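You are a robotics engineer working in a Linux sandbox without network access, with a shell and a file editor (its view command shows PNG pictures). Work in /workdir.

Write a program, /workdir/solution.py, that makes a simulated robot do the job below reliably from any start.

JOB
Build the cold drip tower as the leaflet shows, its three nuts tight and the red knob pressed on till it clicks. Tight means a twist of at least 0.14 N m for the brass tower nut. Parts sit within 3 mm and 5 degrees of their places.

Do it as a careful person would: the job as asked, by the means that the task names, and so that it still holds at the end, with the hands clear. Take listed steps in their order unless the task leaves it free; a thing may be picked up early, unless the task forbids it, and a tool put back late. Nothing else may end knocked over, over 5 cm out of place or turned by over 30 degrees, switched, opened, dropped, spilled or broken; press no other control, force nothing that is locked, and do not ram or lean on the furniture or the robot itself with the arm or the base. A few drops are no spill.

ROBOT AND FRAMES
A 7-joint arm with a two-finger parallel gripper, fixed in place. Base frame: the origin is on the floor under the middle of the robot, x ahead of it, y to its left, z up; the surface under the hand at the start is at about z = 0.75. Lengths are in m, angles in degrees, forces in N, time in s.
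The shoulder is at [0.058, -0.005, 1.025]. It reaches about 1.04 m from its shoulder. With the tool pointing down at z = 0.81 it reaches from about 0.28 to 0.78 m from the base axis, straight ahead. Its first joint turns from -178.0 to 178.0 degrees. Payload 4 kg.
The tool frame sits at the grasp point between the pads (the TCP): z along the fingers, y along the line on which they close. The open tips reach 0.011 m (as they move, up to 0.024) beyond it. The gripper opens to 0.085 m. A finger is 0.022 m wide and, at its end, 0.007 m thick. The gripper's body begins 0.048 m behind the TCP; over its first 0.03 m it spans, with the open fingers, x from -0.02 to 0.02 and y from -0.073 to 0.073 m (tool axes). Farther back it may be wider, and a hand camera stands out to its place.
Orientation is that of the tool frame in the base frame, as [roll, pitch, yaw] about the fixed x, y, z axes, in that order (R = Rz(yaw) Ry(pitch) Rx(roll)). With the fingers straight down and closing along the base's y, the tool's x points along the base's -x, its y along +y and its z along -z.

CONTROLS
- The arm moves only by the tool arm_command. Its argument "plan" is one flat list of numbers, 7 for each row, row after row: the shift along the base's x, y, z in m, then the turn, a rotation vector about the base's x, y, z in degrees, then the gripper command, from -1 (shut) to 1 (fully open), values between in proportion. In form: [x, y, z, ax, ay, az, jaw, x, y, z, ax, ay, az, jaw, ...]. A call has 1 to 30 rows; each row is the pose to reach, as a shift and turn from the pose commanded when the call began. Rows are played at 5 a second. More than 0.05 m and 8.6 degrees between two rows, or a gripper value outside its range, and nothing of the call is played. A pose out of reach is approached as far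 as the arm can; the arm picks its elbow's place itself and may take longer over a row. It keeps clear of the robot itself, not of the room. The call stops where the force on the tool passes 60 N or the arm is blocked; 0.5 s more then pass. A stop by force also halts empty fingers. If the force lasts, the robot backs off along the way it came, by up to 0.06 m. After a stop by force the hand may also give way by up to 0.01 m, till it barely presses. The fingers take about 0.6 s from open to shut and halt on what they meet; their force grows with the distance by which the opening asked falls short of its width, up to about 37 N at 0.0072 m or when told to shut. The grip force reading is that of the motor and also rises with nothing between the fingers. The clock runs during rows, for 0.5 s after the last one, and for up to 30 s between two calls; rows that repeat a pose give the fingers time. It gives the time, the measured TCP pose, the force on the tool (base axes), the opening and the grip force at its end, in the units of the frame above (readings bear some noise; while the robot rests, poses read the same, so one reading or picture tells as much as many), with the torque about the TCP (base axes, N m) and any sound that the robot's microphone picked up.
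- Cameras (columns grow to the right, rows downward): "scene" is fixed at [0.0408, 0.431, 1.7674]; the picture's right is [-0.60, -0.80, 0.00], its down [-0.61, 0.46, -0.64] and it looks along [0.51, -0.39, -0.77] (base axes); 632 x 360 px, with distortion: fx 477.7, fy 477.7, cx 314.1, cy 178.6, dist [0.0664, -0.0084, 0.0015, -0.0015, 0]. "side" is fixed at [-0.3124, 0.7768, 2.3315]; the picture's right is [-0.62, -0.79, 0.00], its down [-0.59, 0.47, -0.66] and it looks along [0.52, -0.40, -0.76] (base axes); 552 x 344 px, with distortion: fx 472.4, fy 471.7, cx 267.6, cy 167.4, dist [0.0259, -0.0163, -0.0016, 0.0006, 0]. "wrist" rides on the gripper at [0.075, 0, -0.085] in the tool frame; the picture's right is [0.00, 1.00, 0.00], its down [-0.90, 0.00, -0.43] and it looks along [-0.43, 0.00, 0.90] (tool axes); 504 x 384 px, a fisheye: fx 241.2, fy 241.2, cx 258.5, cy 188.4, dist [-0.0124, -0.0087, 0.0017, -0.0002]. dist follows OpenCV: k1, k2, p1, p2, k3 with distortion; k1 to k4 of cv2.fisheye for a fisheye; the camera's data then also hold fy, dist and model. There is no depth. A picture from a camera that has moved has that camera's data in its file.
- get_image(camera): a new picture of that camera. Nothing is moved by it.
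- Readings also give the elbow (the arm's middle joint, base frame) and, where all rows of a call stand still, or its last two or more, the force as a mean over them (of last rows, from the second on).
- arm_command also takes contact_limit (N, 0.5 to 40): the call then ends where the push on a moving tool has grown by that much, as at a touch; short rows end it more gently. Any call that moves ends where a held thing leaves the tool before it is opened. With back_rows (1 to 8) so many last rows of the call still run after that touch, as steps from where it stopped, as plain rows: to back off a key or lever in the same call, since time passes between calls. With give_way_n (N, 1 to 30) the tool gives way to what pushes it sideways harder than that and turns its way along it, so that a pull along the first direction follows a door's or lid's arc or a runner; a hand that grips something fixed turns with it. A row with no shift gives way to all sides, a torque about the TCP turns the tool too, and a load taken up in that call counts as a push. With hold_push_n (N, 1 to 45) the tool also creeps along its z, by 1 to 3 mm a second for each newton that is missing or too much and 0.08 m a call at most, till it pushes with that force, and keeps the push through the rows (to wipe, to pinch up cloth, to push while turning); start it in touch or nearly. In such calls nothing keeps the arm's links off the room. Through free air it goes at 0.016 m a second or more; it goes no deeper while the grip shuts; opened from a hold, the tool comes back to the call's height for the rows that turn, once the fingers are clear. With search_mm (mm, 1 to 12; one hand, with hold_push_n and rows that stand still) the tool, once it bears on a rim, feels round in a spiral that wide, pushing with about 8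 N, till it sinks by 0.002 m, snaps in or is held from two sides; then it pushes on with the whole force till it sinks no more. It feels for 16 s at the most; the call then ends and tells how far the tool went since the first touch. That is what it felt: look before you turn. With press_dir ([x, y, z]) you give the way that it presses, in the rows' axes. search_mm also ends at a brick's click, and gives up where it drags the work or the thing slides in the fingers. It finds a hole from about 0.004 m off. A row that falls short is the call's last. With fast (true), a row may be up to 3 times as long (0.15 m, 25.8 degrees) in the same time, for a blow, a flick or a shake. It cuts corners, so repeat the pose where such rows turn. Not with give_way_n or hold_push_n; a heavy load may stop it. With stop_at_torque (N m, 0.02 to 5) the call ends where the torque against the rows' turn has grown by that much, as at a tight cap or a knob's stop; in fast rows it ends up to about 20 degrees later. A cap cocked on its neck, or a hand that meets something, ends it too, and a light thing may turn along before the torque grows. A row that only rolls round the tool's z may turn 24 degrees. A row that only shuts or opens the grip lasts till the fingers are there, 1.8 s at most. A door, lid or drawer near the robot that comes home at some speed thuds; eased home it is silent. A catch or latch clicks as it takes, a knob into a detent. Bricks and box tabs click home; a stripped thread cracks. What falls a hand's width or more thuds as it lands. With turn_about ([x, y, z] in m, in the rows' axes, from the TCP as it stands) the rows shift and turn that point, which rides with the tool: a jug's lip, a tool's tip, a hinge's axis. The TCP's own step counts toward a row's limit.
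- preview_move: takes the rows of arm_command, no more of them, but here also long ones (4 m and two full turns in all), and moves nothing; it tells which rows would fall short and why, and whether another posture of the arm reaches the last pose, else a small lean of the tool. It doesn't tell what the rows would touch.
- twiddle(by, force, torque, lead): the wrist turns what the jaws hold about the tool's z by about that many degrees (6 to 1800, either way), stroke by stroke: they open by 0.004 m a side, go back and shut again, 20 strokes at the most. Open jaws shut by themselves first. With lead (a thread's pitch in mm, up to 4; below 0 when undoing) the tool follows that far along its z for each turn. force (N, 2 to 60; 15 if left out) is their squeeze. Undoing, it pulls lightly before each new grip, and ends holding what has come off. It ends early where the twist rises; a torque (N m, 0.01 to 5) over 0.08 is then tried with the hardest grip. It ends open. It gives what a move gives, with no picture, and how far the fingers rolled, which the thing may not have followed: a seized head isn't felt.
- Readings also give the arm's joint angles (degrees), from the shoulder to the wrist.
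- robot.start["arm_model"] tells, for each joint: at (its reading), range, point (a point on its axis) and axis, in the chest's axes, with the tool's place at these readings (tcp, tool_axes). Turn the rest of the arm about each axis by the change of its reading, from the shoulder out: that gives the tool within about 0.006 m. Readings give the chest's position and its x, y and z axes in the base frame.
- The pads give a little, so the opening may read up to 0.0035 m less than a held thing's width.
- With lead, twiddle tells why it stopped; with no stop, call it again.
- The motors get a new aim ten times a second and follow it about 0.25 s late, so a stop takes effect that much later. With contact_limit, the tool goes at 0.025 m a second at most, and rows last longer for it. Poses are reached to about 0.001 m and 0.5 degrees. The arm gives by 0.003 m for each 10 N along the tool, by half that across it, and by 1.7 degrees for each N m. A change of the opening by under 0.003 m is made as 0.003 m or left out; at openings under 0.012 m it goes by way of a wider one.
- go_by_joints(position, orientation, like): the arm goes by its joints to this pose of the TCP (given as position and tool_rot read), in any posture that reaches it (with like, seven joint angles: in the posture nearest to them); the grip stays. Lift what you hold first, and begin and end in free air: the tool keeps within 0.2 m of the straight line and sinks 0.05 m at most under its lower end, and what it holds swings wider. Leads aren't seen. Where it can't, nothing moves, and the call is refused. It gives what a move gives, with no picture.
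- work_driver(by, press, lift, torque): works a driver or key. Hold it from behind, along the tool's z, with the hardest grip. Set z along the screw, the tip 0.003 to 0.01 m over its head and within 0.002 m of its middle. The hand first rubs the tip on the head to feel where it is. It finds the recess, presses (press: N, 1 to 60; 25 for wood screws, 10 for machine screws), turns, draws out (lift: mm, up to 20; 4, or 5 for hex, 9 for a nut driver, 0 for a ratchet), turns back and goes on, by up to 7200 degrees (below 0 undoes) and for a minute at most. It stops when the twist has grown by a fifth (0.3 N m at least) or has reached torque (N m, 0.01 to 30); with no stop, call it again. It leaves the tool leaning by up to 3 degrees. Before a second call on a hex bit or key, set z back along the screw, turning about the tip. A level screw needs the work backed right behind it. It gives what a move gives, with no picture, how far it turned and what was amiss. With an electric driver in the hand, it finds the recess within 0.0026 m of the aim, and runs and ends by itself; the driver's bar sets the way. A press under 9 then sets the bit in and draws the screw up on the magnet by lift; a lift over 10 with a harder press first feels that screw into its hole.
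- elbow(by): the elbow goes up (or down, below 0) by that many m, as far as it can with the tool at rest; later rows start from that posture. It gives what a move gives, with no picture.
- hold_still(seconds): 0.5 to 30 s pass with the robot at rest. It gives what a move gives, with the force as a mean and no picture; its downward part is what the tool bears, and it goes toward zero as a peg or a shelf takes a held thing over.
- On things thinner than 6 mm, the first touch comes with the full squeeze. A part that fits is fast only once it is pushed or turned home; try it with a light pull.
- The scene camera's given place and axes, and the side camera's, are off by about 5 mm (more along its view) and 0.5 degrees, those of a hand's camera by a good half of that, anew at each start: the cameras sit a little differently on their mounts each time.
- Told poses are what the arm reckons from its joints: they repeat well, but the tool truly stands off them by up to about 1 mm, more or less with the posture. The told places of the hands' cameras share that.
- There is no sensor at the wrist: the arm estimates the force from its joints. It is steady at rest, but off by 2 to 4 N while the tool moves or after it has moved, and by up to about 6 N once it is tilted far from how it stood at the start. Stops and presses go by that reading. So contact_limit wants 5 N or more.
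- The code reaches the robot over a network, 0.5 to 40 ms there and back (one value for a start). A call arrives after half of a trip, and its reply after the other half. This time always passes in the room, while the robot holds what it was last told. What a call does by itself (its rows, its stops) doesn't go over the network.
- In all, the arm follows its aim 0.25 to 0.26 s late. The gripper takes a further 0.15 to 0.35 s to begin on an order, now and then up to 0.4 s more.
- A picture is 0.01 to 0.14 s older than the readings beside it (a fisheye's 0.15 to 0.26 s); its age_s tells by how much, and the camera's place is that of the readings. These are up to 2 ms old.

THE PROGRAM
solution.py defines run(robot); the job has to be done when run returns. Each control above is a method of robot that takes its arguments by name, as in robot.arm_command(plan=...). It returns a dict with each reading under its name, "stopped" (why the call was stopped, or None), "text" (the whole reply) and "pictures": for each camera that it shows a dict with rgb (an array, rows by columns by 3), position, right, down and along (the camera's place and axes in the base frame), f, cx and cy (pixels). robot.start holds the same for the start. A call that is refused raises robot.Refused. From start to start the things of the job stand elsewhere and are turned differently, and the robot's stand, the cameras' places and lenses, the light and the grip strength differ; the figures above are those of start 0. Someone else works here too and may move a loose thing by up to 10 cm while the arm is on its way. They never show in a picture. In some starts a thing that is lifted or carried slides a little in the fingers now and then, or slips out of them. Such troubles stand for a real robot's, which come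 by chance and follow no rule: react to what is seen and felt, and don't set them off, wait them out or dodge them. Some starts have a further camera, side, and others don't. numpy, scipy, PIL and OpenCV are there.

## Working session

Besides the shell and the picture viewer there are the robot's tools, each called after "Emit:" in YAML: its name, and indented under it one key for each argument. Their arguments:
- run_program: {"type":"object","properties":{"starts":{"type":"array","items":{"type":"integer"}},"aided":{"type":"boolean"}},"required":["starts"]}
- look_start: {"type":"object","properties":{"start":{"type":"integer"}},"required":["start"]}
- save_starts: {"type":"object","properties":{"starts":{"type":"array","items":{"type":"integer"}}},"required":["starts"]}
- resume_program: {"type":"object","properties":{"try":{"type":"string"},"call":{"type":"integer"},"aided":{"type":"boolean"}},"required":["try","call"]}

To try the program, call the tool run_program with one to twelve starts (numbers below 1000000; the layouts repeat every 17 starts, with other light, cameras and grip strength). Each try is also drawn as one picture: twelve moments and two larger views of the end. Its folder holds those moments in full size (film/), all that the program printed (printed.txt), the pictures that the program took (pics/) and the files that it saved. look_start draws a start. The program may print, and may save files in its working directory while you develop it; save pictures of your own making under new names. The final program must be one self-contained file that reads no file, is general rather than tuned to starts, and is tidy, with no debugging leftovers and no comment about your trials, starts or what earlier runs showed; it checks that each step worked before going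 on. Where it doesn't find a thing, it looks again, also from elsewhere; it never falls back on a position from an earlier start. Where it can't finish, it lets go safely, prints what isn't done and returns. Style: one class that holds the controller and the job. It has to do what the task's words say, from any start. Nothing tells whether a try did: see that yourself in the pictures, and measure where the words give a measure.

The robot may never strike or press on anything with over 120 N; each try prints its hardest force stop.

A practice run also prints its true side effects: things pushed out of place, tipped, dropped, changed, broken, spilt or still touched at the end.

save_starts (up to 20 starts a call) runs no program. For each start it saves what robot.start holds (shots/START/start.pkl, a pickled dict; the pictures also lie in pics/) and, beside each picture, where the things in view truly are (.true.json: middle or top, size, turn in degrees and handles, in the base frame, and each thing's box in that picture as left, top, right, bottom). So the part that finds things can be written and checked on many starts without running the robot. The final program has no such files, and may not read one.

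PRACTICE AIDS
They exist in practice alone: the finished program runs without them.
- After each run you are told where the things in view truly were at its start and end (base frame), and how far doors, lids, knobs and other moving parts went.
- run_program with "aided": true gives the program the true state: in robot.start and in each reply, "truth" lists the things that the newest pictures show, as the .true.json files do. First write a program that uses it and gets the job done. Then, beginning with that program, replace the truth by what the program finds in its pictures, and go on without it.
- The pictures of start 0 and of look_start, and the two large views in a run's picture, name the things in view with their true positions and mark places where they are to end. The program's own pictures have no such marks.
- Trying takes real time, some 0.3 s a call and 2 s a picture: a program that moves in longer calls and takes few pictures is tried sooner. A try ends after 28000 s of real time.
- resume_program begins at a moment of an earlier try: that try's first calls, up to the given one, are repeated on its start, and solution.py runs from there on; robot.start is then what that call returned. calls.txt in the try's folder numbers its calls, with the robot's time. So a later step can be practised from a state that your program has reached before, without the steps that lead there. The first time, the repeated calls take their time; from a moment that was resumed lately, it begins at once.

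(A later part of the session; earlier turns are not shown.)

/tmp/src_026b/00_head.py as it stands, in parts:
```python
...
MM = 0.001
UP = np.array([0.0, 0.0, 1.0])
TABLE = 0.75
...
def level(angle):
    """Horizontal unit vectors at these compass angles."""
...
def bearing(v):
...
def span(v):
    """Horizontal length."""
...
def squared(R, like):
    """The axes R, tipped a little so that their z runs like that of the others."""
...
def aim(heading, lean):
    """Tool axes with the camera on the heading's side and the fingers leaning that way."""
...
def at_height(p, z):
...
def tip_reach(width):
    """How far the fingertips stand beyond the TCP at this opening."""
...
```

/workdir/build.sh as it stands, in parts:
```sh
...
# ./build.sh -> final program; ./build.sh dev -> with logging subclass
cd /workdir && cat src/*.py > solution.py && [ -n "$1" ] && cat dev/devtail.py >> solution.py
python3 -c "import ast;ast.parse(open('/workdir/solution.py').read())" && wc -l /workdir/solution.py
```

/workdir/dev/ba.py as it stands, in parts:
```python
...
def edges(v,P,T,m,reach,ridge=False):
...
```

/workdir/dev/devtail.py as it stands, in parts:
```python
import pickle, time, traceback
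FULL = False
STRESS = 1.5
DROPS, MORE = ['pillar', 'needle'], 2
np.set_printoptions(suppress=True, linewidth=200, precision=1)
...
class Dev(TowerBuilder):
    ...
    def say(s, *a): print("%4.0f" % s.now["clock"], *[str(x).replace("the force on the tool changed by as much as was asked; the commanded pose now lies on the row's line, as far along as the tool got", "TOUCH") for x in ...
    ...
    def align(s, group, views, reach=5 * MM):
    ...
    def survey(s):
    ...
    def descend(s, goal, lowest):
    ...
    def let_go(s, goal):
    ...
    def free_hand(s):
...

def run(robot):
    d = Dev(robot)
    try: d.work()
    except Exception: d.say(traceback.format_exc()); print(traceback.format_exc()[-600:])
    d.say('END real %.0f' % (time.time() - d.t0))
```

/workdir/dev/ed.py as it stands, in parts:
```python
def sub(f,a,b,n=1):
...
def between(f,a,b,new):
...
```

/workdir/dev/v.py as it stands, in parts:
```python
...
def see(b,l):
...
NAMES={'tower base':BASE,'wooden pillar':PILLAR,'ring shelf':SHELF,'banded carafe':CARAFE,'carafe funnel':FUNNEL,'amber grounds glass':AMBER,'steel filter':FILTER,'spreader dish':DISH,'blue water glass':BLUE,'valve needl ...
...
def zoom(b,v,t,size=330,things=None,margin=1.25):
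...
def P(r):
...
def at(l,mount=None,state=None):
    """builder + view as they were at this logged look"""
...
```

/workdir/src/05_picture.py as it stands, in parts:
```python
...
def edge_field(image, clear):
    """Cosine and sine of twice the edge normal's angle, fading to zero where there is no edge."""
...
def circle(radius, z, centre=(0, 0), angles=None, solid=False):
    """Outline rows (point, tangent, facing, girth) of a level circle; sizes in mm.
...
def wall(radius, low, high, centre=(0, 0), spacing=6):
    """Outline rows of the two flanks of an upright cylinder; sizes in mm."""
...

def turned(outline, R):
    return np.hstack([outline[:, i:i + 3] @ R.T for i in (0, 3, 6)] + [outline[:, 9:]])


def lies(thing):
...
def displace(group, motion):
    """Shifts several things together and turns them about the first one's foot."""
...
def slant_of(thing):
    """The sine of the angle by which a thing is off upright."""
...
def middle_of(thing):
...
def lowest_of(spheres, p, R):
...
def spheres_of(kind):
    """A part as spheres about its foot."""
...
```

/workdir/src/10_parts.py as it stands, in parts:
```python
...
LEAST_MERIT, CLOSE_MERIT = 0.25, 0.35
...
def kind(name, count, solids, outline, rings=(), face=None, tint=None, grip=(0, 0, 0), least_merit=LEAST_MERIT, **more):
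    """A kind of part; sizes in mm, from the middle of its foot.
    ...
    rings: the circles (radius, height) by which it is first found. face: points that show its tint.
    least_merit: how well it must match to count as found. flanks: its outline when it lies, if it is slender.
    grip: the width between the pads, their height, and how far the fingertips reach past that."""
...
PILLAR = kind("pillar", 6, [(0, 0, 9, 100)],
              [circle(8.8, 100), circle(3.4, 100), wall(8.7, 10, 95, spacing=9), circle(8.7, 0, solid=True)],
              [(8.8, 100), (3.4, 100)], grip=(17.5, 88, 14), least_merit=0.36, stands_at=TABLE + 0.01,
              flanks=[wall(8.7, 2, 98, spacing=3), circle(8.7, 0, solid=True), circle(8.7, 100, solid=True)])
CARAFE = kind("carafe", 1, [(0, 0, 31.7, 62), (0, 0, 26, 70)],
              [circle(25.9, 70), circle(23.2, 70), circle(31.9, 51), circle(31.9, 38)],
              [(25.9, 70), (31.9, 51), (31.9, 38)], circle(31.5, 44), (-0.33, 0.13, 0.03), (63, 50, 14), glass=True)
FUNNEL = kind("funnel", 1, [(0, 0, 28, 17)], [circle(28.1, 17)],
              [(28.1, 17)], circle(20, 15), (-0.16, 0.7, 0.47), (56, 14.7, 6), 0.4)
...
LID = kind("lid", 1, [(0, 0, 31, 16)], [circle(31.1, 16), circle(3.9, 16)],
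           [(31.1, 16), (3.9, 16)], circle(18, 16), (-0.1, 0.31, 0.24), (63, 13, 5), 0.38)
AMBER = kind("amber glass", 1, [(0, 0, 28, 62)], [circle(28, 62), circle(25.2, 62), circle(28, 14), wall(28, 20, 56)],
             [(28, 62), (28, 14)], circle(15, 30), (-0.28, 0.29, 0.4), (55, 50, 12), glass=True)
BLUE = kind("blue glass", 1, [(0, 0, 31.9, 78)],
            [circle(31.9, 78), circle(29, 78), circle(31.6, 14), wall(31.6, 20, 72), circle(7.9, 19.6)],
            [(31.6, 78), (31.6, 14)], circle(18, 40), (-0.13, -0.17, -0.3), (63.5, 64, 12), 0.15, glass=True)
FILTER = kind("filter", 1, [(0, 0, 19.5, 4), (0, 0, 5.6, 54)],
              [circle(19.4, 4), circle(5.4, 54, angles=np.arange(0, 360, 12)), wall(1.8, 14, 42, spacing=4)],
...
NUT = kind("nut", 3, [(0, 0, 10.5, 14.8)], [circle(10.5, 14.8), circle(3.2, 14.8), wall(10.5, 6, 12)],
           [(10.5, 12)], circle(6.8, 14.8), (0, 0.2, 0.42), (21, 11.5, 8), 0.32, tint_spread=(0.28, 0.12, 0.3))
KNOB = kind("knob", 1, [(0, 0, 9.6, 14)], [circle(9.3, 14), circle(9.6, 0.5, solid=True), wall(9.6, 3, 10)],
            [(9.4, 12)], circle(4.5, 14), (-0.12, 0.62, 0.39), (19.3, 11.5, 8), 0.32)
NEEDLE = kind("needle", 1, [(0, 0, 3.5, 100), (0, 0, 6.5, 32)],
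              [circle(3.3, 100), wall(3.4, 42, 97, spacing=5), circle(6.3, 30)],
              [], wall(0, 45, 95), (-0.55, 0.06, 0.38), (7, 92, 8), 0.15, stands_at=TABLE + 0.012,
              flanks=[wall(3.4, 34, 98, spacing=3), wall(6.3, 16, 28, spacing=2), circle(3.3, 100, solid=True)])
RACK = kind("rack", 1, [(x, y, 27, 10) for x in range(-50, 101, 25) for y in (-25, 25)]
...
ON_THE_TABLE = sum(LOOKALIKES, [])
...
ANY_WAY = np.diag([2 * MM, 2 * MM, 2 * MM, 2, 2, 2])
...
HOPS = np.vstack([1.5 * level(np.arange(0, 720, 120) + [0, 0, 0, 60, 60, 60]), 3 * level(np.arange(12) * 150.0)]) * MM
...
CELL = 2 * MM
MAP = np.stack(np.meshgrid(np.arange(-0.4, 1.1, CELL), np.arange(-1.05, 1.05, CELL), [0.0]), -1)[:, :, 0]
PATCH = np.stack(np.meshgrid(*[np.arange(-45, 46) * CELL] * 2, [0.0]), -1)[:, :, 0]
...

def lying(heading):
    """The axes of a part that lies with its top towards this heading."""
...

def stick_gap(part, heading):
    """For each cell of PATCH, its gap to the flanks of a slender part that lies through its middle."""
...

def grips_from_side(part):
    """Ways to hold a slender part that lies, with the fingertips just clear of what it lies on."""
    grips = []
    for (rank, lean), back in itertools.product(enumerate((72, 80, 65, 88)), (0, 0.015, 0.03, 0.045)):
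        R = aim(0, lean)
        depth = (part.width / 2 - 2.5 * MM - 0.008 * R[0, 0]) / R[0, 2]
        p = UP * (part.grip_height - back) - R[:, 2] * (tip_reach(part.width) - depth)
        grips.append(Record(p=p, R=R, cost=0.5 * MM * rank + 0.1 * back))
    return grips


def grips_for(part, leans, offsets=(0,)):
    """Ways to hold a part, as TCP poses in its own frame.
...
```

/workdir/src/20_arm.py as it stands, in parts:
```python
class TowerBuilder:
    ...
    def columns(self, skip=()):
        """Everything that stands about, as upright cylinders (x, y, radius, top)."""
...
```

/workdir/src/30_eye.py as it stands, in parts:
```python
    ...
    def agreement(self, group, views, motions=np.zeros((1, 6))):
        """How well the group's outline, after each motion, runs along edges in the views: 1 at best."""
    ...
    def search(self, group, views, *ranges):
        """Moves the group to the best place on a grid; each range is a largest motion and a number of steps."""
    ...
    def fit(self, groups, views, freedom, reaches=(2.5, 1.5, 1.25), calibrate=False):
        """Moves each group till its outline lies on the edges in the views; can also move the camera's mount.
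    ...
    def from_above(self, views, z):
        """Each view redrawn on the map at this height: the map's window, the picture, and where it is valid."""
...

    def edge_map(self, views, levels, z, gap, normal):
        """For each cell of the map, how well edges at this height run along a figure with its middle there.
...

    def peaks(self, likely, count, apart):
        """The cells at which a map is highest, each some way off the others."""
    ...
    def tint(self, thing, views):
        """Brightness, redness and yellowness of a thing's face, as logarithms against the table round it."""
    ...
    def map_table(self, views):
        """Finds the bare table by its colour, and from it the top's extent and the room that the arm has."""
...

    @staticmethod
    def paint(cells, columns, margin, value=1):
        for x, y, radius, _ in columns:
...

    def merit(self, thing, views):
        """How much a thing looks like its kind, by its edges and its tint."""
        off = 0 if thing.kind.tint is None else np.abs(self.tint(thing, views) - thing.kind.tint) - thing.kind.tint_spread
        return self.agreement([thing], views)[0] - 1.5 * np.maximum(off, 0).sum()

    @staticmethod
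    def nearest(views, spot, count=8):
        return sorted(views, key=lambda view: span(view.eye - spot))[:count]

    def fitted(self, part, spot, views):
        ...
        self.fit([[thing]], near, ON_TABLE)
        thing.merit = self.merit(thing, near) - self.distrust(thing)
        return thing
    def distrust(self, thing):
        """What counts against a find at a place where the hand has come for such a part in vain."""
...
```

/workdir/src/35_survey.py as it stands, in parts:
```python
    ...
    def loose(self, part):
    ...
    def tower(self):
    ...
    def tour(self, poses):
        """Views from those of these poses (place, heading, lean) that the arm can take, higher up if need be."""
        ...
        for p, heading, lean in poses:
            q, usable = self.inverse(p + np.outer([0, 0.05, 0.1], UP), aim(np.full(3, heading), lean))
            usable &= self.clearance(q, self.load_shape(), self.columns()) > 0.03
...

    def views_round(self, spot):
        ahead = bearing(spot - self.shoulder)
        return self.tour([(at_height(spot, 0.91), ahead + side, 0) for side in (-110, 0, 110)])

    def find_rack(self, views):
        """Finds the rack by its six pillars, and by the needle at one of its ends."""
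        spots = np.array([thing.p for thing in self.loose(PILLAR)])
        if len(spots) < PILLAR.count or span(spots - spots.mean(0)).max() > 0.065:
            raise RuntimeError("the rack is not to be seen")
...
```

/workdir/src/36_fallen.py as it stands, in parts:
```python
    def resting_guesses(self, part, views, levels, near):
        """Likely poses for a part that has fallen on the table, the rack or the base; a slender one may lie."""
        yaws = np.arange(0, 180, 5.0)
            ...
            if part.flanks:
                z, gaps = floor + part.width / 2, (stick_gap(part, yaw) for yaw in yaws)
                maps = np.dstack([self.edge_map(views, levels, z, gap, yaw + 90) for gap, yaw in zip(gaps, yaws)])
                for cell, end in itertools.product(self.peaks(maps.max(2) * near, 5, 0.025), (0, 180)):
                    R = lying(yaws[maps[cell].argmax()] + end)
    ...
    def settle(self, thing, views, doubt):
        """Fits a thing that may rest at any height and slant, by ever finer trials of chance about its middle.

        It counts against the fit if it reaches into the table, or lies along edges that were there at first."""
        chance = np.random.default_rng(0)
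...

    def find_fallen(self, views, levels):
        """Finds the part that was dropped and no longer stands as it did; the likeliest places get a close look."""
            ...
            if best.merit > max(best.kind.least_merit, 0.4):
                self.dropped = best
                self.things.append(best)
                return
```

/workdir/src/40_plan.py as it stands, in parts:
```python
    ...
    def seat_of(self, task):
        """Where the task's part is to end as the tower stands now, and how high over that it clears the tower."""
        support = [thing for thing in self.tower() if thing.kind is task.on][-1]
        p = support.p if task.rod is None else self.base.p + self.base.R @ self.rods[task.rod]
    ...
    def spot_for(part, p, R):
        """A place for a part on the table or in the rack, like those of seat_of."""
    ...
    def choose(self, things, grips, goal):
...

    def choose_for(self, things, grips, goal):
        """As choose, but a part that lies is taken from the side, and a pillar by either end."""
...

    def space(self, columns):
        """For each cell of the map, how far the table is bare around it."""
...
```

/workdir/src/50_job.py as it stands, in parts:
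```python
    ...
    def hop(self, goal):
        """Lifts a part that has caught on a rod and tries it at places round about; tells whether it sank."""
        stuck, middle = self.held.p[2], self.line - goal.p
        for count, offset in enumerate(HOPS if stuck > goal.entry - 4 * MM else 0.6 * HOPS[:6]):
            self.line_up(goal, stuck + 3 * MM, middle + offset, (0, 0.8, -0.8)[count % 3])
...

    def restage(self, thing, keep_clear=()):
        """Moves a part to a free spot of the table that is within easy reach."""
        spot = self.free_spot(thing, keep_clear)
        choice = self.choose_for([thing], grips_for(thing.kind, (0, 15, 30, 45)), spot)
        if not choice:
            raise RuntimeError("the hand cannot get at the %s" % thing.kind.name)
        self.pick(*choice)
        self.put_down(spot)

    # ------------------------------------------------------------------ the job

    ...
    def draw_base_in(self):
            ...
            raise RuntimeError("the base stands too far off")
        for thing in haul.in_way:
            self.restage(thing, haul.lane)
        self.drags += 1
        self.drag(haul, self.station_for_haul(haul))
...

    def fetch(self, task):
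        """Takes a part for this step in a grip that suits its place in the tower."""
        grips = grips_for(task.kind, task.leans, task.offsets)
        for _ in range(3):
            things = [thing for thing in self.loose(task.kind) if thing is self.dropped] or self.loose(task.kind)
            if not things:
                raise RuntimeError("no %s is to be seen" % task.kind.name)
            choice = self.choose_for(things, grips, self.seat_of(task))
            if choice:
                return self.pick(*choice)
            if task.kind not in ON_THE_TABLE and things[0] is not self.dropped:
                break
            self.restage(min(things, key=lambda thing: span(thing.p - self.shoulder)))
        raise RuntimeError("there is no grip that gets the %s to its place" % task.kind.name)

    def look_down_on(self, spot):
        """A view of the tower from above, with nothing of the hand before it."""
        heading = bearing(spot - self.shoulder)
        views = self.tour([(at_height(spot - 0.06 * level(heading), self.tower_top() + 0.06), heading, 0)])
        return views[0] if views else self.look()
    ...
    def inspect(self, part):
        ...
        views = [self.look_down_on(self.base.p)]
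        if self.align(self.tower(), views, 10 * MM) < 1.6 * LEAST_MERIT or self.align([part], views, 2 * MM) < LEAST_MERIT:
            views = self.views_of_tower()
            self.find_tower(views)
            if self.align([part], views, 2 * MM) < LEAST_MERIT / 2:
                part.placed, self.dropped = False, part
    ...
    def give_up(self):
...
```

View /tmp/a.png

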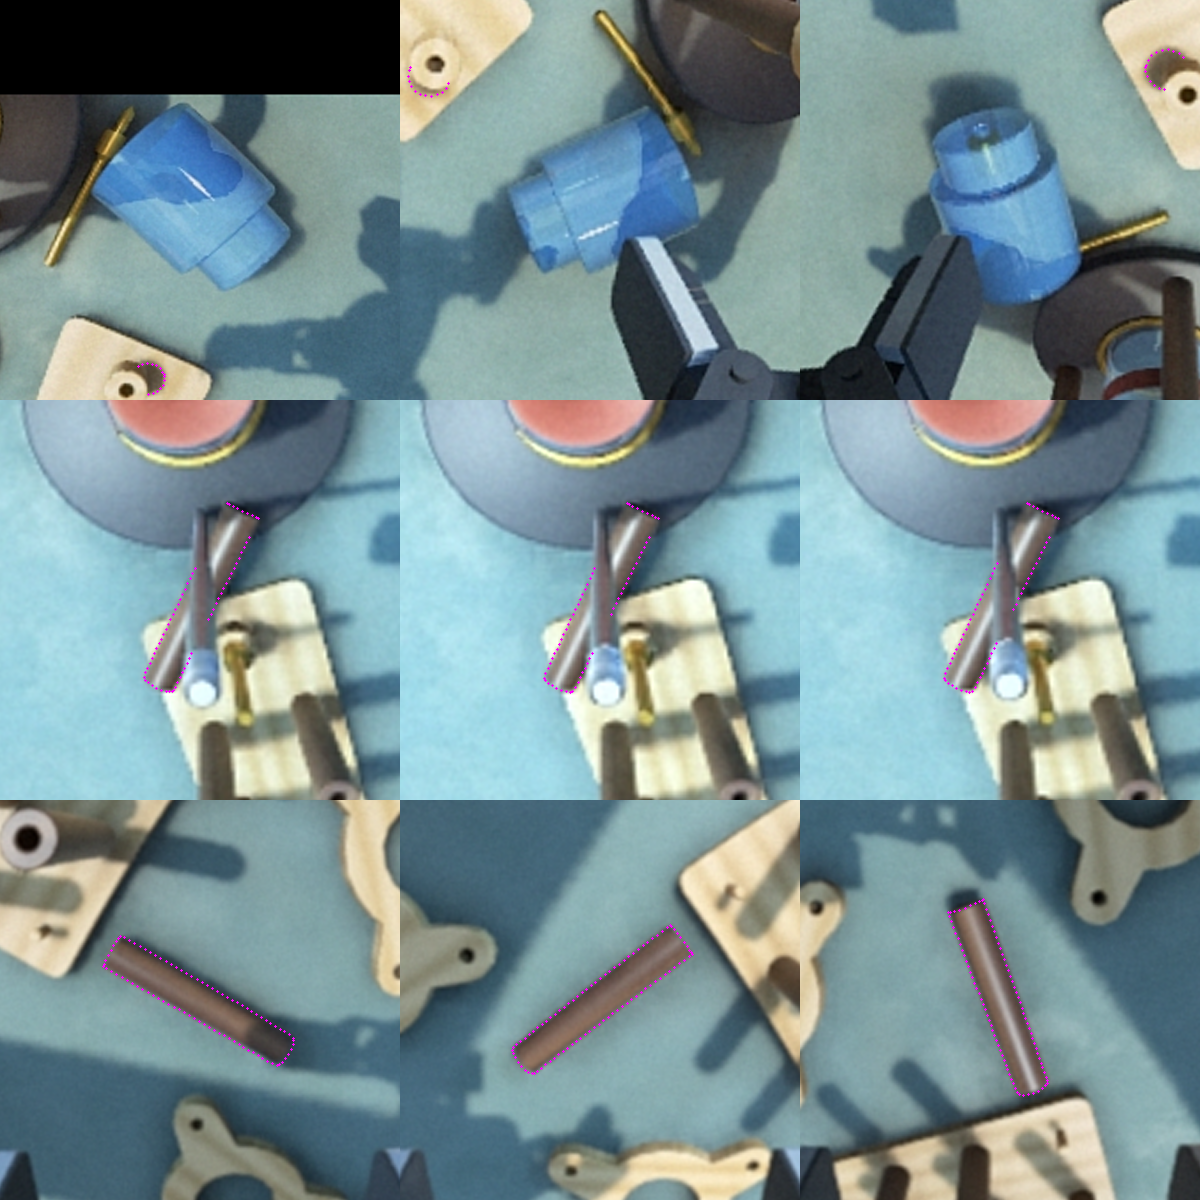

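```bash
cd /workdir && for f in runs/02[2-7]_*/dev.txt; do awk -v r=$(basename $(dirname $f)) '/ PICK /{p=$3; t=$1; n++} /gripped/{g=$1} /> stopped.*left the tool|MISHAP the .* has left/{print r, p, "pick#" n, "t-grip", $1-g, $0}' $f | cut -c1-170 | tr -s ' '; done; ls -d runs/02[2-7]_* | wc -l; for f in runs/02[3-7]_*/dev.txt; do echo -n "$(basename $(dirname $f) | sed 's/_start/:/') $(grep -c PICK $f) s$(grep 'in hand' $f | awk '{for(i=1;i<=NF;i++) if($i=="moved"){s=$0; sub(/.*moved \[/,"",s); sub(/\].*/,"",s); split(s,a," "); if(a[3]<-2) c++}} END{print c+0}'); "; done
```

```text
023_start19 funnel pick#1 t-grip 46 159 > stopped in row 30: the held thing left the tool tcp [563.7 -76.9 810.7] F [-0.4 0.4 0.7] w0.0
023_start24 nut pick#1 t-grip 49 149 > stopped in row 16: the held thing left the tool tcp [ 474.4 -331.2 812.4] F [ 4.7 0. -1.1] w0.0
023_start24 nut pick#15 t-grip 39 901 > stopped in row 7: the held thing left the tool foot [ 556.4 -334.5 1080.7] F [1.6 1.4 1.6] w0.0
023_start29 filter pick#4 t-grip 100 390 > stopped in row 1: the held thing left the tool foot [ 289. -574.6 794.2] F [-0.5 -0.3 -1. ] w0.0
023_start29 nut pick#7 t-grip 74 602 > stopped in row 29: the held thing left the tool tcp [ 386.2 -472. 810.9] F [ 1.2 -3.3 -3.2] w0.0
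024_start46 shelf pick#10 t-grip 2 776 > stopped in row 4: the held thing left the tool foot [488.6 -47.2 910.9] F [ 0.1 1. -0.7] w0.0
026_start41 nut pick#1 t-grip 49 156 > stopped in row 23: the held thing left the tool tcp [ 456.1 -302.4 803.9] F [0.2 1.9 1.2] w0.0
026_start63 nut pick#1 t-grip 104 104 > stopped in row 2: the held thing left the tool foot [ 515.7 -432.8 792.8] F [-0.2 2.6 -1.3] w0.0
026_start63 shelf pick#14 t-grip 67 1060 > stopped in row 2: the held thing left the tool foot [486.1 -46.2 791.7] F [ 0.2 2.7 -0.4] w0.0
027_start38 shelf pick#9 t-grip 2 698 > stopped in row 4: the held thing left the tool foot [ 470.5 -102.7 909.6] F [-0.3 0.7 -0.4] w0.0
027_start38 amber pick#11 t-grip 101 877 > stopped in row 2: the held thing left the tool foot [ 161. -611.2 802.3] F [-0.3 2.1 0.1] w44.9
28
023:18 21 s0; 023:19 22 s0; 023:20 21 s0; 023:22 22 s0; 023:24 19 s0; 023:29 29 s0; 024:21 20 s0; 024:23 21 s2; 024:25 20 s1; 024:26 21 s0; 024:27 21 s1; 024:31 20 s1; 024:34 22 s1; 024:36 4 s0; 024:46 25 s1; 026:40 19 s0; 026:41 13 s0; 026:43 21 s0; 026:49 22 s2; 026:53 21 s0; 026:63 21 s0; 027:28 26 s0; 027:30 3 s0; 027:33 25 s3; 027:38 12 s0; 
```

```bash
cd /workdir && python3 - <<'E'
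import glob,re
import numpy as np
v=[]
for f in sorted(glob.glob('runs/02[4-7]_*/dev.txt')):
    for l in open(f):
        m=re.search(r'#(\d+) sight agree (-?\d\.\d\d) (.*?) agree',l)
        if m: v.append((float(m[2]),f[5:16].replace('_start',':')+'#'+m[1],m[3][:5]))
v.sort(); print(len(v),np.median([x[0] for x in v]),v[:22])
E
cat > dev/t37.py <<'E'
exec(open('dev/v.py').read())
for r in ('026_start40','026_start49','027_start28','027_start33'):
    ls=P(r); S=[n for n,l in ls.items() if l['tag']=='survey' and ls.get(n+1,{}).get('tag')=='pick']
    for e in S[1:][-3:]:
        b,_=at(ls[e+1]); views=[see(b,ls[n]) for n in range(e-12,e+1)]; near=b.nearest(views,b.base.p,3)
        print(r,e,' '.join('%s %.2f'%(t.kind.name[:3],b.align([t],near,2*MM)) for t in b.tower()[1:]))
E
python3 dev/t37.py
```

```text
322 0.64 [(0.14, '027:33#55', 'base'), (0.17, '027:33#66', 'base'), (0.2, '027:33#64', 'base'), (0.22, '026:63#163', 'base'), (0.22, '027:33#62', 'base'), (0.26, '027:33#53', 'base'), (0.27, '027:33#51', 'base'), (0.29, '026:43#53', 'base'), (0.29, '026:63#190', 'base'), (0.33, '024:23#39', 'base'), (0.36, '027:38#86', 'base'), (0.39, '026:63#161', 'base'), (0.39, '026:63#199', 'base'), (0.4, '026:40#53', 'base'), (0.4, '026:63#169', 'shelf'), (0.41, '026:63#175', 'amber'), (0.42, '026:49#45', 'base'), (0.43, '024:23#124', 'shelf'), (0.43, '026:63#181', 'amber'), (0.43, '027:33#76', 'base'), (0.44, '024:26#45', 'base'), (0.44, '026:53#64', 'base')]
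026_start40 157 pil 0.00 pil 0.00 pil 0.00 fun 0.00 car 0.00 pil 0.69 pil 0.63 pil 0.61 she 0.68 dis 0.86 amb 0.61 fil 0.00
026_start40 171 pil 0.00 pil 0.00 pil 0.00 fun 0.00 car 0.00 pil 0.68 pil 0.63 pil 0.50 she 0.61 dis 0.82 amb 0.00 fil 0.00
026_start40 186 pil 0.00 pil 0.00 pil 0.00 fun 0.00 car 0.00 pil 0.67 pil 0.65 pil 0.57 she 0.62 dis 0.84 amb 0.64 fil 0.00
026_start49 79 pil 0.00 pil 0.00 pil 0.00 she 0.69 fun 0.00 amb 0.61 car 0.00 fil 0.86
027_start28 105 fun 0.00 car 0.00 pil 0.00 pil 0.00 pil 0.00 she 0.83
027_start28 140 fun 0.00 car 0.00 pil 0.00 pil 0.00 pil 0.00 she 0.66 amb 0.57 fil 0.73
027_start28 216 fun 0.00 car 0.00 pil 0.00 pil 0.00 pil 0.00 she 0.74 amb 0.00 fil 0.00 pil 0.00 pil 0.00 pil 0.00 she 0.63 dis 0.00 blu 0.64 nut 0.47 nut 0.52 nut 0.55
027_start33 94 fun 0.83 car 0.59 pil 0.53 pil 0.58 pil 0.18
027_start33 136 fun 0.00 car 0.00 pil 0.00 pil 0.00 pil 0.00 she 0.56 amb 0.56 fil 0.65
027_start33 209 fun 0.00 car 0.00 pil 0.00 pil 0.00 pil 0.00 she 0.63 amb 0.00 fil 0.00 pil 0.00 pil 0.00 pil 0.00 she 0.50 dis 0.00 blu 0.57 nut 0.39 nut 0.33 nut 0.30
```

```bash
cd /workdir && python3 - <<'E'
exec(open('dev/ed.py').read())
f='src/10_parts.py'
sub(f,"flanks: its outline when it lies, if it is slender.","flanks: its outline when it lies, if it can do so.")
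sub(f,'''flanks=[wall(8.7, 2, 98, spacing=3), circle(8.7, 0, solid=True), circle(8.7, 100, solid=True)])''','''flanks=drum(8.7, 0, 100))''')
sub(f,'''(63, 50, 14), glass=True)''','''(63, 50, 14),
              glass=True, flanks=drum(31.7, 0, 60) + [circle(25.9, 70), circle(31.9, 51), circle(31.9, 38)])''')
sub(f,'''(55, 50, 12), glass=True)''','''(55, 50, 12),
             glass=True, flanks=drum(28, 14, 62) + drum(23, 0, 14)[:2])''')
sub(f,'''(63.5, 64, 12), 0.15, glass=True)''','''(63.5, 64, 12), 0.15,
            glass=True, flanks=drum(31.7, 20, 78) + drum(23, 0, 20)[:2])''')
sub(f,'''0.32, tint_spread=(0.28, 0.12, 0.3))''','''0.32,
           tint_spread=(0.28, 0.12, 0.3), flanks=drum(10.5, 0, 14.8))''')
sub(f,'''(19.3, 11.5, 8), 0.32)''','''(19.3, 11.5, 8), 0.32, flanks=drum(9.6, 0, 14))''')
sub(f,'''flanks=[wall(3.4, 34, 98, spacing=3), wall(6.3, 16, 28, spacing=2), circle(3.3, 100, solid=True)])''','''flanks=drum(3.4, 30, 100) + drum(6.3, 15, 30))''')
between(f,'def stick_gap','def grips_from_side','''def lying_figure(part, heading):
    """For each cell of PATCH, the gap to the box that a part lying in its middle fills, and that side's normal."""
    along = np.abs(PATCH @ level(heading)) - part.height / 2
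    across = np.abs(PATCH @ level(heading + 90)) - 0.53 * part.width
    return np.maximum(along, across), heading + 90 * (across > along)


''')
between(f,'def grips_from_side','def grips_for','''def grips_from_side(part):
    """Ways to hold a part that lies, with the fingertips just clear of what it lies on."""
    grips = []
    for (rank, lean), back in itertools.product(enumerate((60, 70, 48, 80, 36)), (0, 0.15, 0.3, 0.45)):
        R = aim(0, lean)
        depth = min((part.width / 2 - 2.5 * MM - 0.011 * R[0, 0]) / R[0, 2], part.grip_depth)
        p = UP * (part.grip_height - back * part.height) - R[:, 2] * (tip_reach(part.width) - depth)
        grips.append(Record(p=p, R=R, cost=(rank + 2 * back) * MM - 0.5 * depth))
    return grips


''')
f='src/05_picture.py'
sub(f,'''def turned(outline, R):''','''def drum(radius, low, high):
    """The outline of a cylinder as it shows from the side; sizes in mm."""
    flanks = wall(radius, low + 1, high - 1, spacing=np.clip((high - low) / 25, 1.2, 3))
    return [flanks, circle(radius, low, solid=True), circle(radius, high, solid=True)]


def turned(outline, R):''')
f='src/30_eye.py'
between(f,'    def edge_map','    def peaks','''    def edges_at(self, views, z):
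        """The edges that the views would show on the map if all lay at this height."""
        sums = np.zeros((*MAP.shape[:2], 3), np.float32)
        for window, image, weight in self.from_above(views, z):
            sums[window] += np.dstack([edge_field(image, weight > 0) * weight[..., None], weight])
        return sums[..., :2] / (sums[..., 2:] + 0.3)

    def ring_map(self, kind, views, levels, foot):
        """For each cell of the map, how well the kind's circles would run along edges if it stood there this high."""
        maps = []
        for radius, height in kind.rings:
            step = round((foot + height) / (3 * MM))
            if step not in levels:
                levels[step] = self.edges_at(views, step * 3 * MM)
            maps.append(match_figure(levels[step], span(PATCH) - radius, bearing(PATCH)))
        return np.mean(maps, 0)

''')
f='src/10_parts.py'
sub(f,'''def lying(heading):''','''def match_figure(edges, gap, normal):
    """For each cell of the map, how well the edges run along a figure with its middle there.

    The figure is given for each cell of PATCH by its gap to the outline and the angle of the outline's normal."""
    band, angle = np.exp(-(gap / CELL / 0.8) ** 2), np.radians(2 * normal)
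    return sum(cv2.filter2D(edges[..., k], -1, band * wave / band.sum())
               for k, wave in enumerate((np.cos(angle), np.sin(angle))))


def lying(heading):''')
f='src/36_fallen.py'
sub(f,"; a slender one may lie.",", standing or lying.")
between(f,"                z, gaps =","                for cell, end",'''                z = floor + part.width / 2
                new_edges = self.edges_at(views, z) - self.edges_at(self.first_views, z)
                maps = np.dstack([match_figure(new_edges, *lying_figure(part, yaw)) for yaw in yaws])
''')
sub(f,"maps.max(2) * near, 5, 0.025","maps.max(2) * near, 4, 0.025")
between(f,"        It counts against the fit","    def find_fallen",'''        It counts against the fit if it could not rest so, or runs along edges that were there from the first."""
        chance = np.random.default_rng(0)
        if lies(thing):
            self.search([thing], views, (np.r_[0.25 * thing.kind.height * thing.R[:, 2], 0, 0, 0], 16))
        for scale in np.geomspace(doubt, 0.3, 6):
            motions = np.vstack([np.zeros(6), chance.normal(0, scale, (200, 6)) @ ANY_WAY])
            motions[:, :3] -= np.cross(np.radians(motions[:, 3:]), middle_of(thing) - thing.p)
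            displace([thing], motions[self.agreement([thing], views, motions).argmax()])
        self.fit([[thing]], views, ANY_WAY)
        if slant_of(thing) < 0.06:
            thing.R = squared(thing.R, np.eye(3))
        sunk = max(TABLE - lowest_of(spheres_of(thing.kind), thing.p, thing.R), 0)
        thing.merit = self.merit(thing, views) - self.distrust(thing) - 60 * max(sunk - 2 * MM, 0)
        if 0.45 < slant_of(thing) < 0.85:
            thing.merit -= 0.2
        if lies(thing) or span(thing.p - self.dropped.home.p) > 0.04:
            thing.merit -= max(self.agreement([thing], self.nearest(self.first_views, thing.p))[0], 0)
        thing.p = thing.p + UP * sunk

''')
sub(f,'''                self.dropped = best
                self.things.append(best)
''','''                self.dropped.p, self.dropped.R = best.p, best.R
                self.things.append(self.dropped)
''')
f='src/35_survey.py'
sub(f,"np.outer([0, 0.05, 0.1], UP), aim(np.full(3, heading), lean))","np.outer([0, 0.05, 0.1, 0.15], UP), aim(np.full(4, heading), lean))")
between(f,"    def views_round","    def find_rack",'''    def views_round(self, spot):
        """Close views of a spot from three sides; one that is far off is looked at from aslant."""
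        ahead = bearing(spot - self.shoulder)
        views = self.tour([(at_height(spot, 0.91), ahead + side, 0) for side in (-110, 0, 110)])
        aslant = [(at_height(spot - 0.1 * level(ahead + side), 0.89), ahead + side, 35) for side in (-45, 45, 0)]
        return views + self.tour(aslant[:(0, 2, 2, 3)[3 - len(views)]])

''')
f='src/40_plan.py'
sub(f,"support = [thing for thing in self.tower() if thing.kind is task.on][-1]","support = max((thing for thing in self.tower() if thing.kind is task.on), key=lambda thing: thing.p[2])")
between(f,"    def choose_for","    def space",'''    def choose_to_stand(self, thing, spot):
        """As choose, for a part to be stood on a spot; one that lies is taken from the side, a pillar by either end."""
        if not lies(thing):
            return self.choose([thing], grips_for(thing.kind, (0, 15, 30, 45)), spot)
        choice = self.choose([thing], grips_from_side(thing.kind), spot)
        if choice or thing.kind not in (PILLAR, NUT):
            return choice
        thing.p, thing.R = thing.p + thing.R[:, 2] * thing.kind.height, thing.R * [1, -1, -1]
        return self.choose([thing], grips_from_side(thing.kind), spot)

''')
f='src/50_job.py'
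between(f,"    def restage","    # ------------------------------------------------------------------ the job",'''    def restage(self, thing, keep_clear=()):
        """Stands a part on a free spot within easy reach; tells whether the hand could get at it."""
        spot = self.free_spot(thing, keep_clear)
        choice = self.choose_to_stand(thing, spot)
        if choice:
            self.pick(*choice)
            self.put_down(spot)
        return bool(choice)

''')
sub(f,'''        for thing in haul.in_way:
            self.restage(thing, haul.lane)
''','''        if not all(self.restage(thing, haul.lane) for thing in haul.in_way):
            raise RuntimeError("the way for the base cannot be cleared")
''')
between(f,"    def fetch","    def look_down_on",'''    def fetch(self, task):
        """Takes a part for this step in a grip that suits its place in the tower; one that lies is first stood up."""
        grips = grips_for(task.kind, task.leans, task.offsets)
        for thing in filter(lies, self.loose(task.kind)):
            self.restage(thing)
        for _ in range(3):
            things = [thing for thing in self.loose(task.kind) if not lies(thing)]
            things = [thing for thing in things if thing is self.dropped] or things
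            if not things:
                raise RuntimeError("no %s is to be had" % task.kind.name)
            choice = self.choose(things, grips, self.seat_of(task))
            if choice:
                return self.pick(*choice)
            nearest = min(things, key=lambda thing: span(thing.p - self.shoulder))
            if not (task.kind in ON_THE_TABLE or nearest is self.dropped) or not self.restage(nearest):
                break
        raise RuntimeError("there is no grip that gets the %s to its place" % task.kind.name)

''')
sub(f,'''        stuck, middle = self.held.p[2], self.line - goal.p
        for count, offset in enumerate(HOPS if stuck > goal.entry - 4 * MM else 0.6 * HOPS[:6]):''','''        stuck = self.held.p[2]
        on_tip = stuck > goal.entry - 4 * MM
        middle = (self.line if on_tip else self.held.p) - goal.p
        for count, offset in enumerate(HOPS if on_tip else 0.7 * HOPS[:12]):''')
sub(f,"self.align([part], views, 2 * MM) < LEAST_MERIT:","self.align([part], views, 2 * MM) < CLOSE_MERIT:")
sub(f,"self.align([part], views, 2 * MM) < LEAST_MERIT / 2:","self.align([part], views, 2 * MM) < LEAST_MERIT:")
E
cat > dev/t32.py <<'E'
exec(open('dev/v.py').read())
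def surveys(ls):
    out=[];cur=[]
    for n,l in ls.items():
        if l['tag']=='survey': cur.append(n)
        elif cur: out.append(cur); cur=[]
    return out
ims=[]
for r,k,first in eval(sys.argv[1]):
    ls=P(r); S=surveys(ls); s=[x for x in S if x[0]>=first][0]; e=s[-1]+1 if s[-1]+1 in ls else s[-1]
    print(r,s[0],s[-1]); b,_=at(ls[e]); views=[see(b,ls[n]) for n in s]; b.first_views=[see(b,ls[n]) for n in S[0]]
    tr=[t for n in s for t in ls[n]['truth'] if t['tilt']>20 and NAMES[t['name']] is k][0]; C=np.array(tr['centre'])
    b.things=[t for t in b.things if slant_of(t)<.1 and (t.kind is not k or k is PILLAR)]; b.dropped=Record(home=Record(p=np.zeros(3)))
    b.map_table(views); near=(span(MAP-C)<.4)*b.top; b.paint(near,b.columns([b.base,b.rack]),0,0)
    t0=time.time(); G=list(b.resting_guesses(k,views,{},near)); t1=time.time()
    for g in G: g.p0=middle_of(g); b.settle(g,b.nearest(views,g.p),3)
    print(len(G),'%.0f %.0f s'%(t1-t0,time.time()-t1))
    for g in sorted(G,key=lambda g:-g.merit)[:7]: print('  %.2f agree %.2f'%(g.merit,b.agreement([g],b.nearest(views,g.p))[0]),'err',((C-middle_of(g))*1e3).round(),'tilt %.0f'%np.degrees(np.arccos(g.R[2,2])),'yaw %.0f'%bearing(g.R[:,2]),k.tint and b.tint(g,views)-k.tint)
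    g=max(G,key=lambda g:g.merit); ims+=[zoom(b,v,g,300,margin=1.6) for v in b.nearest(views,g.p,3)]
ims+=[ims[0]*0]*(-len(ims)%6)
cv2.imwrite('/tmp/a.png',np.vstack([np.hstack(ims[i:i+6]) for i in range(0,len(ims),6)])[...,::-1])
E
python3 dev/t32.py "[('027_start33',PILLAR,30),('027_start38',AMBER,126),('027_start33',BLUE,230),('027_start33',NEEDLE,230),('026_start63',PILLAR,113)]"
```

```text
027_start33 34 46
30 8 8 s
  0.54 agree 0.60 err [ 6. -1. -2.] tilt 91 yaw -85 None
  0.53 agree 0.60 err [ 6. -0. -2.] tilt 89 yaw 95 None
  0.49 agree 0.59 err [ 7. -1. -3.] tilt 92 yaw 94 None
  0.49 agree 0.59 err [ 8. -2. -5.] tilt 95 yaw -81 None
  0.48 agree 0.53 err [  9. -22.  -2.] tilt 91 yaw 93 None
  0.46 agree 0.52 err [  9. -21.  -2.] tilt 92 yaw -85 None
  0.44 agree 0.58 err [ 7.  0. -5.] tilt 95 yaw -82 None
027_start38 126 166
30 18 16 s
  0.30 agree 0.37 err [-5. -2. -8.] tilt 14 yaw 119 [0.18 0.11 0.11]
  0.15 agree 0.38 err [-5. -2. -7.] tilt 13 yaw 106 [0.18 0.1  0.12]
  0.12 agree 0.25 err [ 10. -20.  -1.] tilt 93 yaw 27 [-0.03  0.15  0.03]
  0.09 agree 0.35 err [-4. -0. -4.] tilt 100 yaw -161 [0.08 0.1  0.09]
  0.08 agree 0.36 err [-4. -0. -4.] tilt 100 yaw -160 [0.08 0.1  0.08]
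  0.07 agree 0.35 err [-4. -0. -4.] tilt 100 yaw -160 [0.08 0.1  0.08]
  0.03 agree 0.57 err [ 1. -0. -1.] tilt 93 yaw 18 [0.42 0.13 0.15]
027_start33 235 248
30 10 11 s
  0.57 agree 0.58 err [-1. -0. -1.] tilt 91 yaw -92 [-0.16 -0.06 -0.12]
  0.57 agree 0.58 err [-1. -0. -1.] tilt 91 yaw -92 [-0.15 -0.06 -0.12]
  0.57 agree 0.58 err [-1. -0. -1.] tilt 91 yaw -92 [-0.16 -0.06 -0.11]
  0.30 agree 0.34 err [-2.  3. -5.] tilt 96 yaw 94 [ 0.23 -0.09 -0.05]
  0.29 agree 0.33 err [-2.  2. -6.] tilt 94 yaw 95 [ 0.24 -0.03  0.08]
  0.25 agree 0.28 err [-7.  3. -5.] tilt 97 yaw 86 [ 0.3  -0.03  0.06]
  0.15 agree 0.18 err [  2.  25. -18.] tilt 5 yaw 113 [ 0.11 -0.01  0.03]
027_start33 235 248
24 7 7 s
  0.12 agree 0.47 err [ -85. -146.   -4.] tilt 93 yaw -159 [-0.11  0.05 -0.23]
  0.12 agree 0.47 err [ -85. -146.   -4.] tilt 94 yaw -159 [-0.11  0.05 -0.23]
  -0.43 agree 0.32 err [ 57. -52. -20.] tilt 89 yaw -91 [ 0.13 -0.14 -0.62]
  -0.54 agree 0.30 err [-111. -146.   -2.] tilt 92 yaw 26 [ 0.55 -0.06 -0.38]
  -0.54 agree 0.32 err [-141. -154.   -4.] tilt 85 yaw -164 [ 0.55 -0.06 -0.38]
  -0.67 agree 0.26 err [ 61. -19. -18.] tilt 80 yaw 82 [ 0.52 -0.08 -0.51]
  -0.71 agree 0.47 err [ -70. -139.   -6.] tilt 101 yaw 12 [ 0.14  0.09 -0.2 ]
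026_start63 113 125
30 9 8 s
  0.58 agree 0.58 err [-3.  1.  1.] tilt 90 yaw -92 None
  0.58 agree 0.58 err [-3.  1.  1.] tilt 90 yaw -92 None
  0.58 agree 0.58 err [-3.  1.  1.] tilt 90 yaw -92 None
  0.53 agree 0.55 err [-3.  1.  1.] tilt 90 yaw 88 None
  0.53 agree 0.55 err [-4.  1.  1.] tilt 91 yaw 88 None
  0.52 agree 0.55 err [ 4.  0. -0.] tilt 89 yaw 91 None
  0.43 agree 0.51 err [ -10. -188.   14.] tilt 88 yaw 42 None
```

View /tmp/a.png

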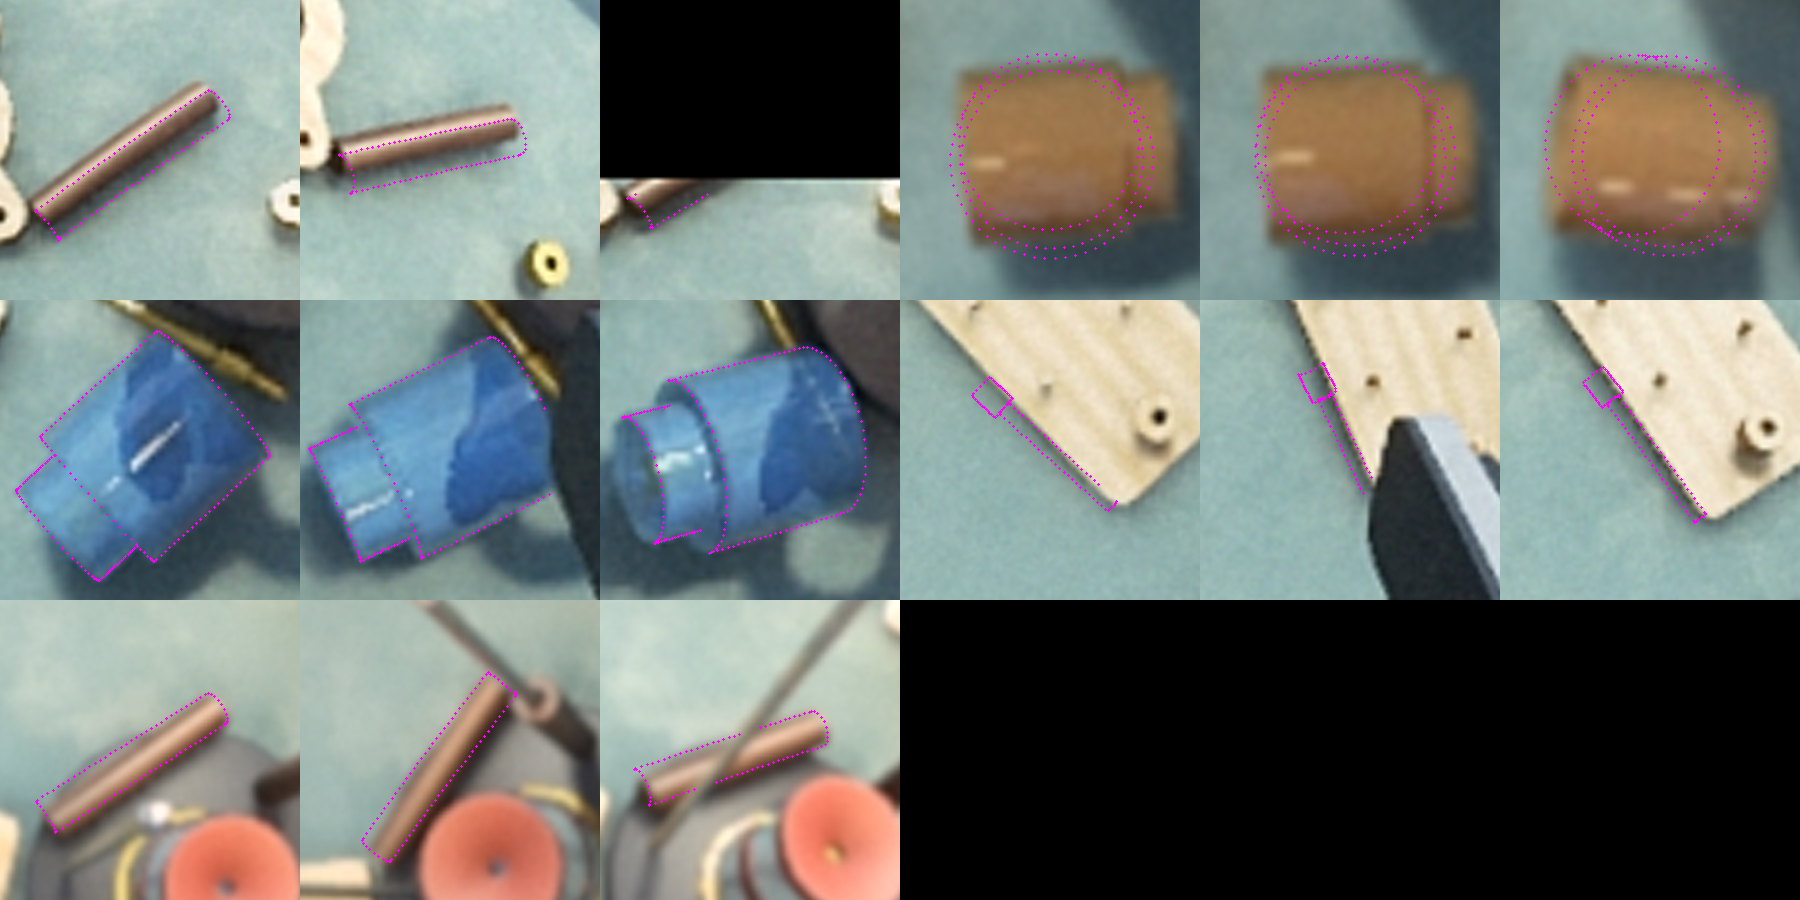

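```bash
cd /workdir && python3 - <<'E'
exec(open('dev/ed.py').read())
f='src/30_eye.py'
between(f,"    def merit(self","    @staticmethod\n    def nearest",'''    def merit(self, thing, views):
        """How much a thing looks like its kind, by its edges and its tint; lying, it may be lighter or darker."""
        kind, merit = thing.kind, self.agreement([thing], views)[0] - self.distrust(thing)
        if kind.tint is not None:
            off = np.abs(self.tint(thing, views) - kind.tint) - kind.tint_spread - np.array([0.5, 0.05, 0.05]) * lies(thing)
            merit -= 1.5 * np.maximum(off, 0).sum()
        return merit

''')
sub(f,"thing.merit = self.merit(thing, near) - self.distrust(thing)","thing.merit = self.merit(thing, near)")
f='src/36_fallen.py'
sub(f,"self.merit(thing, views) - self.distrust(thing) - 60","self.merit(thing, views) - 60")
sub(f,"thing.merit -= max(self.agreement([thing], self.nearest(self.first_views, thing.p))[0], 0)","thing.merit -= 1.5 * max(self.agreement([thing], self.nearest(self.first_views, thing.p))[0] - 0.2, 0)")
sub(f,'''            self.search([thing], views, (np.r_[0.25 * thing.kind.height * thing.R[:, 2], 0, 0, 0], 16))
''','''            along, across = thing.R[:, 2] * thing.kind.height / 4, np.cross(UP, thing.R[:, 2]) * 8 * MM
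            self.search([thing], views, (np.r_[along, 0, 0, 0], 10), (np.r_[across, 0, 0, 0], 6))
''')
f='dev/devtail.py'
sub(f,'''def run(robot):
    d = Dev(robot)
    try: d.work()
''','''def lay(d):
    d.survey()
    for part in d.rng.permutation(np.array([NUT, KNOB, CARAFE, AMBER, BLUE, PILLAR, NEEDLE], object)):
        try:
            things = d.loose(part); choice = None
            for _ in range(30):
                spot = d.free_spot(Record(**{**vars(things[0]), 'kind': LID}), [(*(d.base.p + d.rng.normal(0, .2, 3))[:2], .1, 0) for _ in range(5)]); R = lying(d.rng.uniform(0, 360))
                spot = d.spot_for(part, spot.p + UP * (part.radius + MM) - R[:, 2] * part.height / 2, R); spot.rise = 0.06
                choice = d.choose(things, grips_from_side(part), spot)
                if choice: break
            if not choice: d.say('NOTE cannot lay', part.name); continue
            d.pick(*choice); d.carry(spot); d.descend(spot, spot.p[2] - 2 * MM); t = d.let_go(spot); d.say('DROP laid', part.name, middle_of(t) * 1e3, bearing(R[:, 2]))
            d.things = [x for x in d.things if x is not t]; d.dropped = t; d.survey()
            for t in filter(lies, d.loose(part)): d.say('NOTE restage', d.restage(t))
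        except RuntimeError as e:
            d.say('MISHAP', e)
            try: d.free_hand(); d.survey()
            except RuntimeError as e: d.give_up()


def run(robot):
    d = Dev(robot)
    try: lay(d) if LAY else d.work()
''')
sub(f,"FULL = False","FULL = False\nLAY = True")
sub(f,"DROPS, MORE = ['pillar', 'needle'], 2","DROPS, MORE = [], 0")
E
python3 dev/t32.py "[('027_start38',AMBER,126)]" | head -5; ./build.sh dev
```

```text
027_start38 126 166
30 19 18 s
  0.57 agree 0.57 err [ 1. -0. -1.] tilt 93 yaw 18 [0.41 0.13 0.15]
  0.56 agree 0.57 err [ 1. -0. -1.] tilt 93 yaw 18 [0.42 0.13 0.15]
  0.56 agree 0.56 err [ 1. -0. -1.] tilt 93 yaw 18 [0.42 0.13 0.15]
1684 /workdir/solution.py
```

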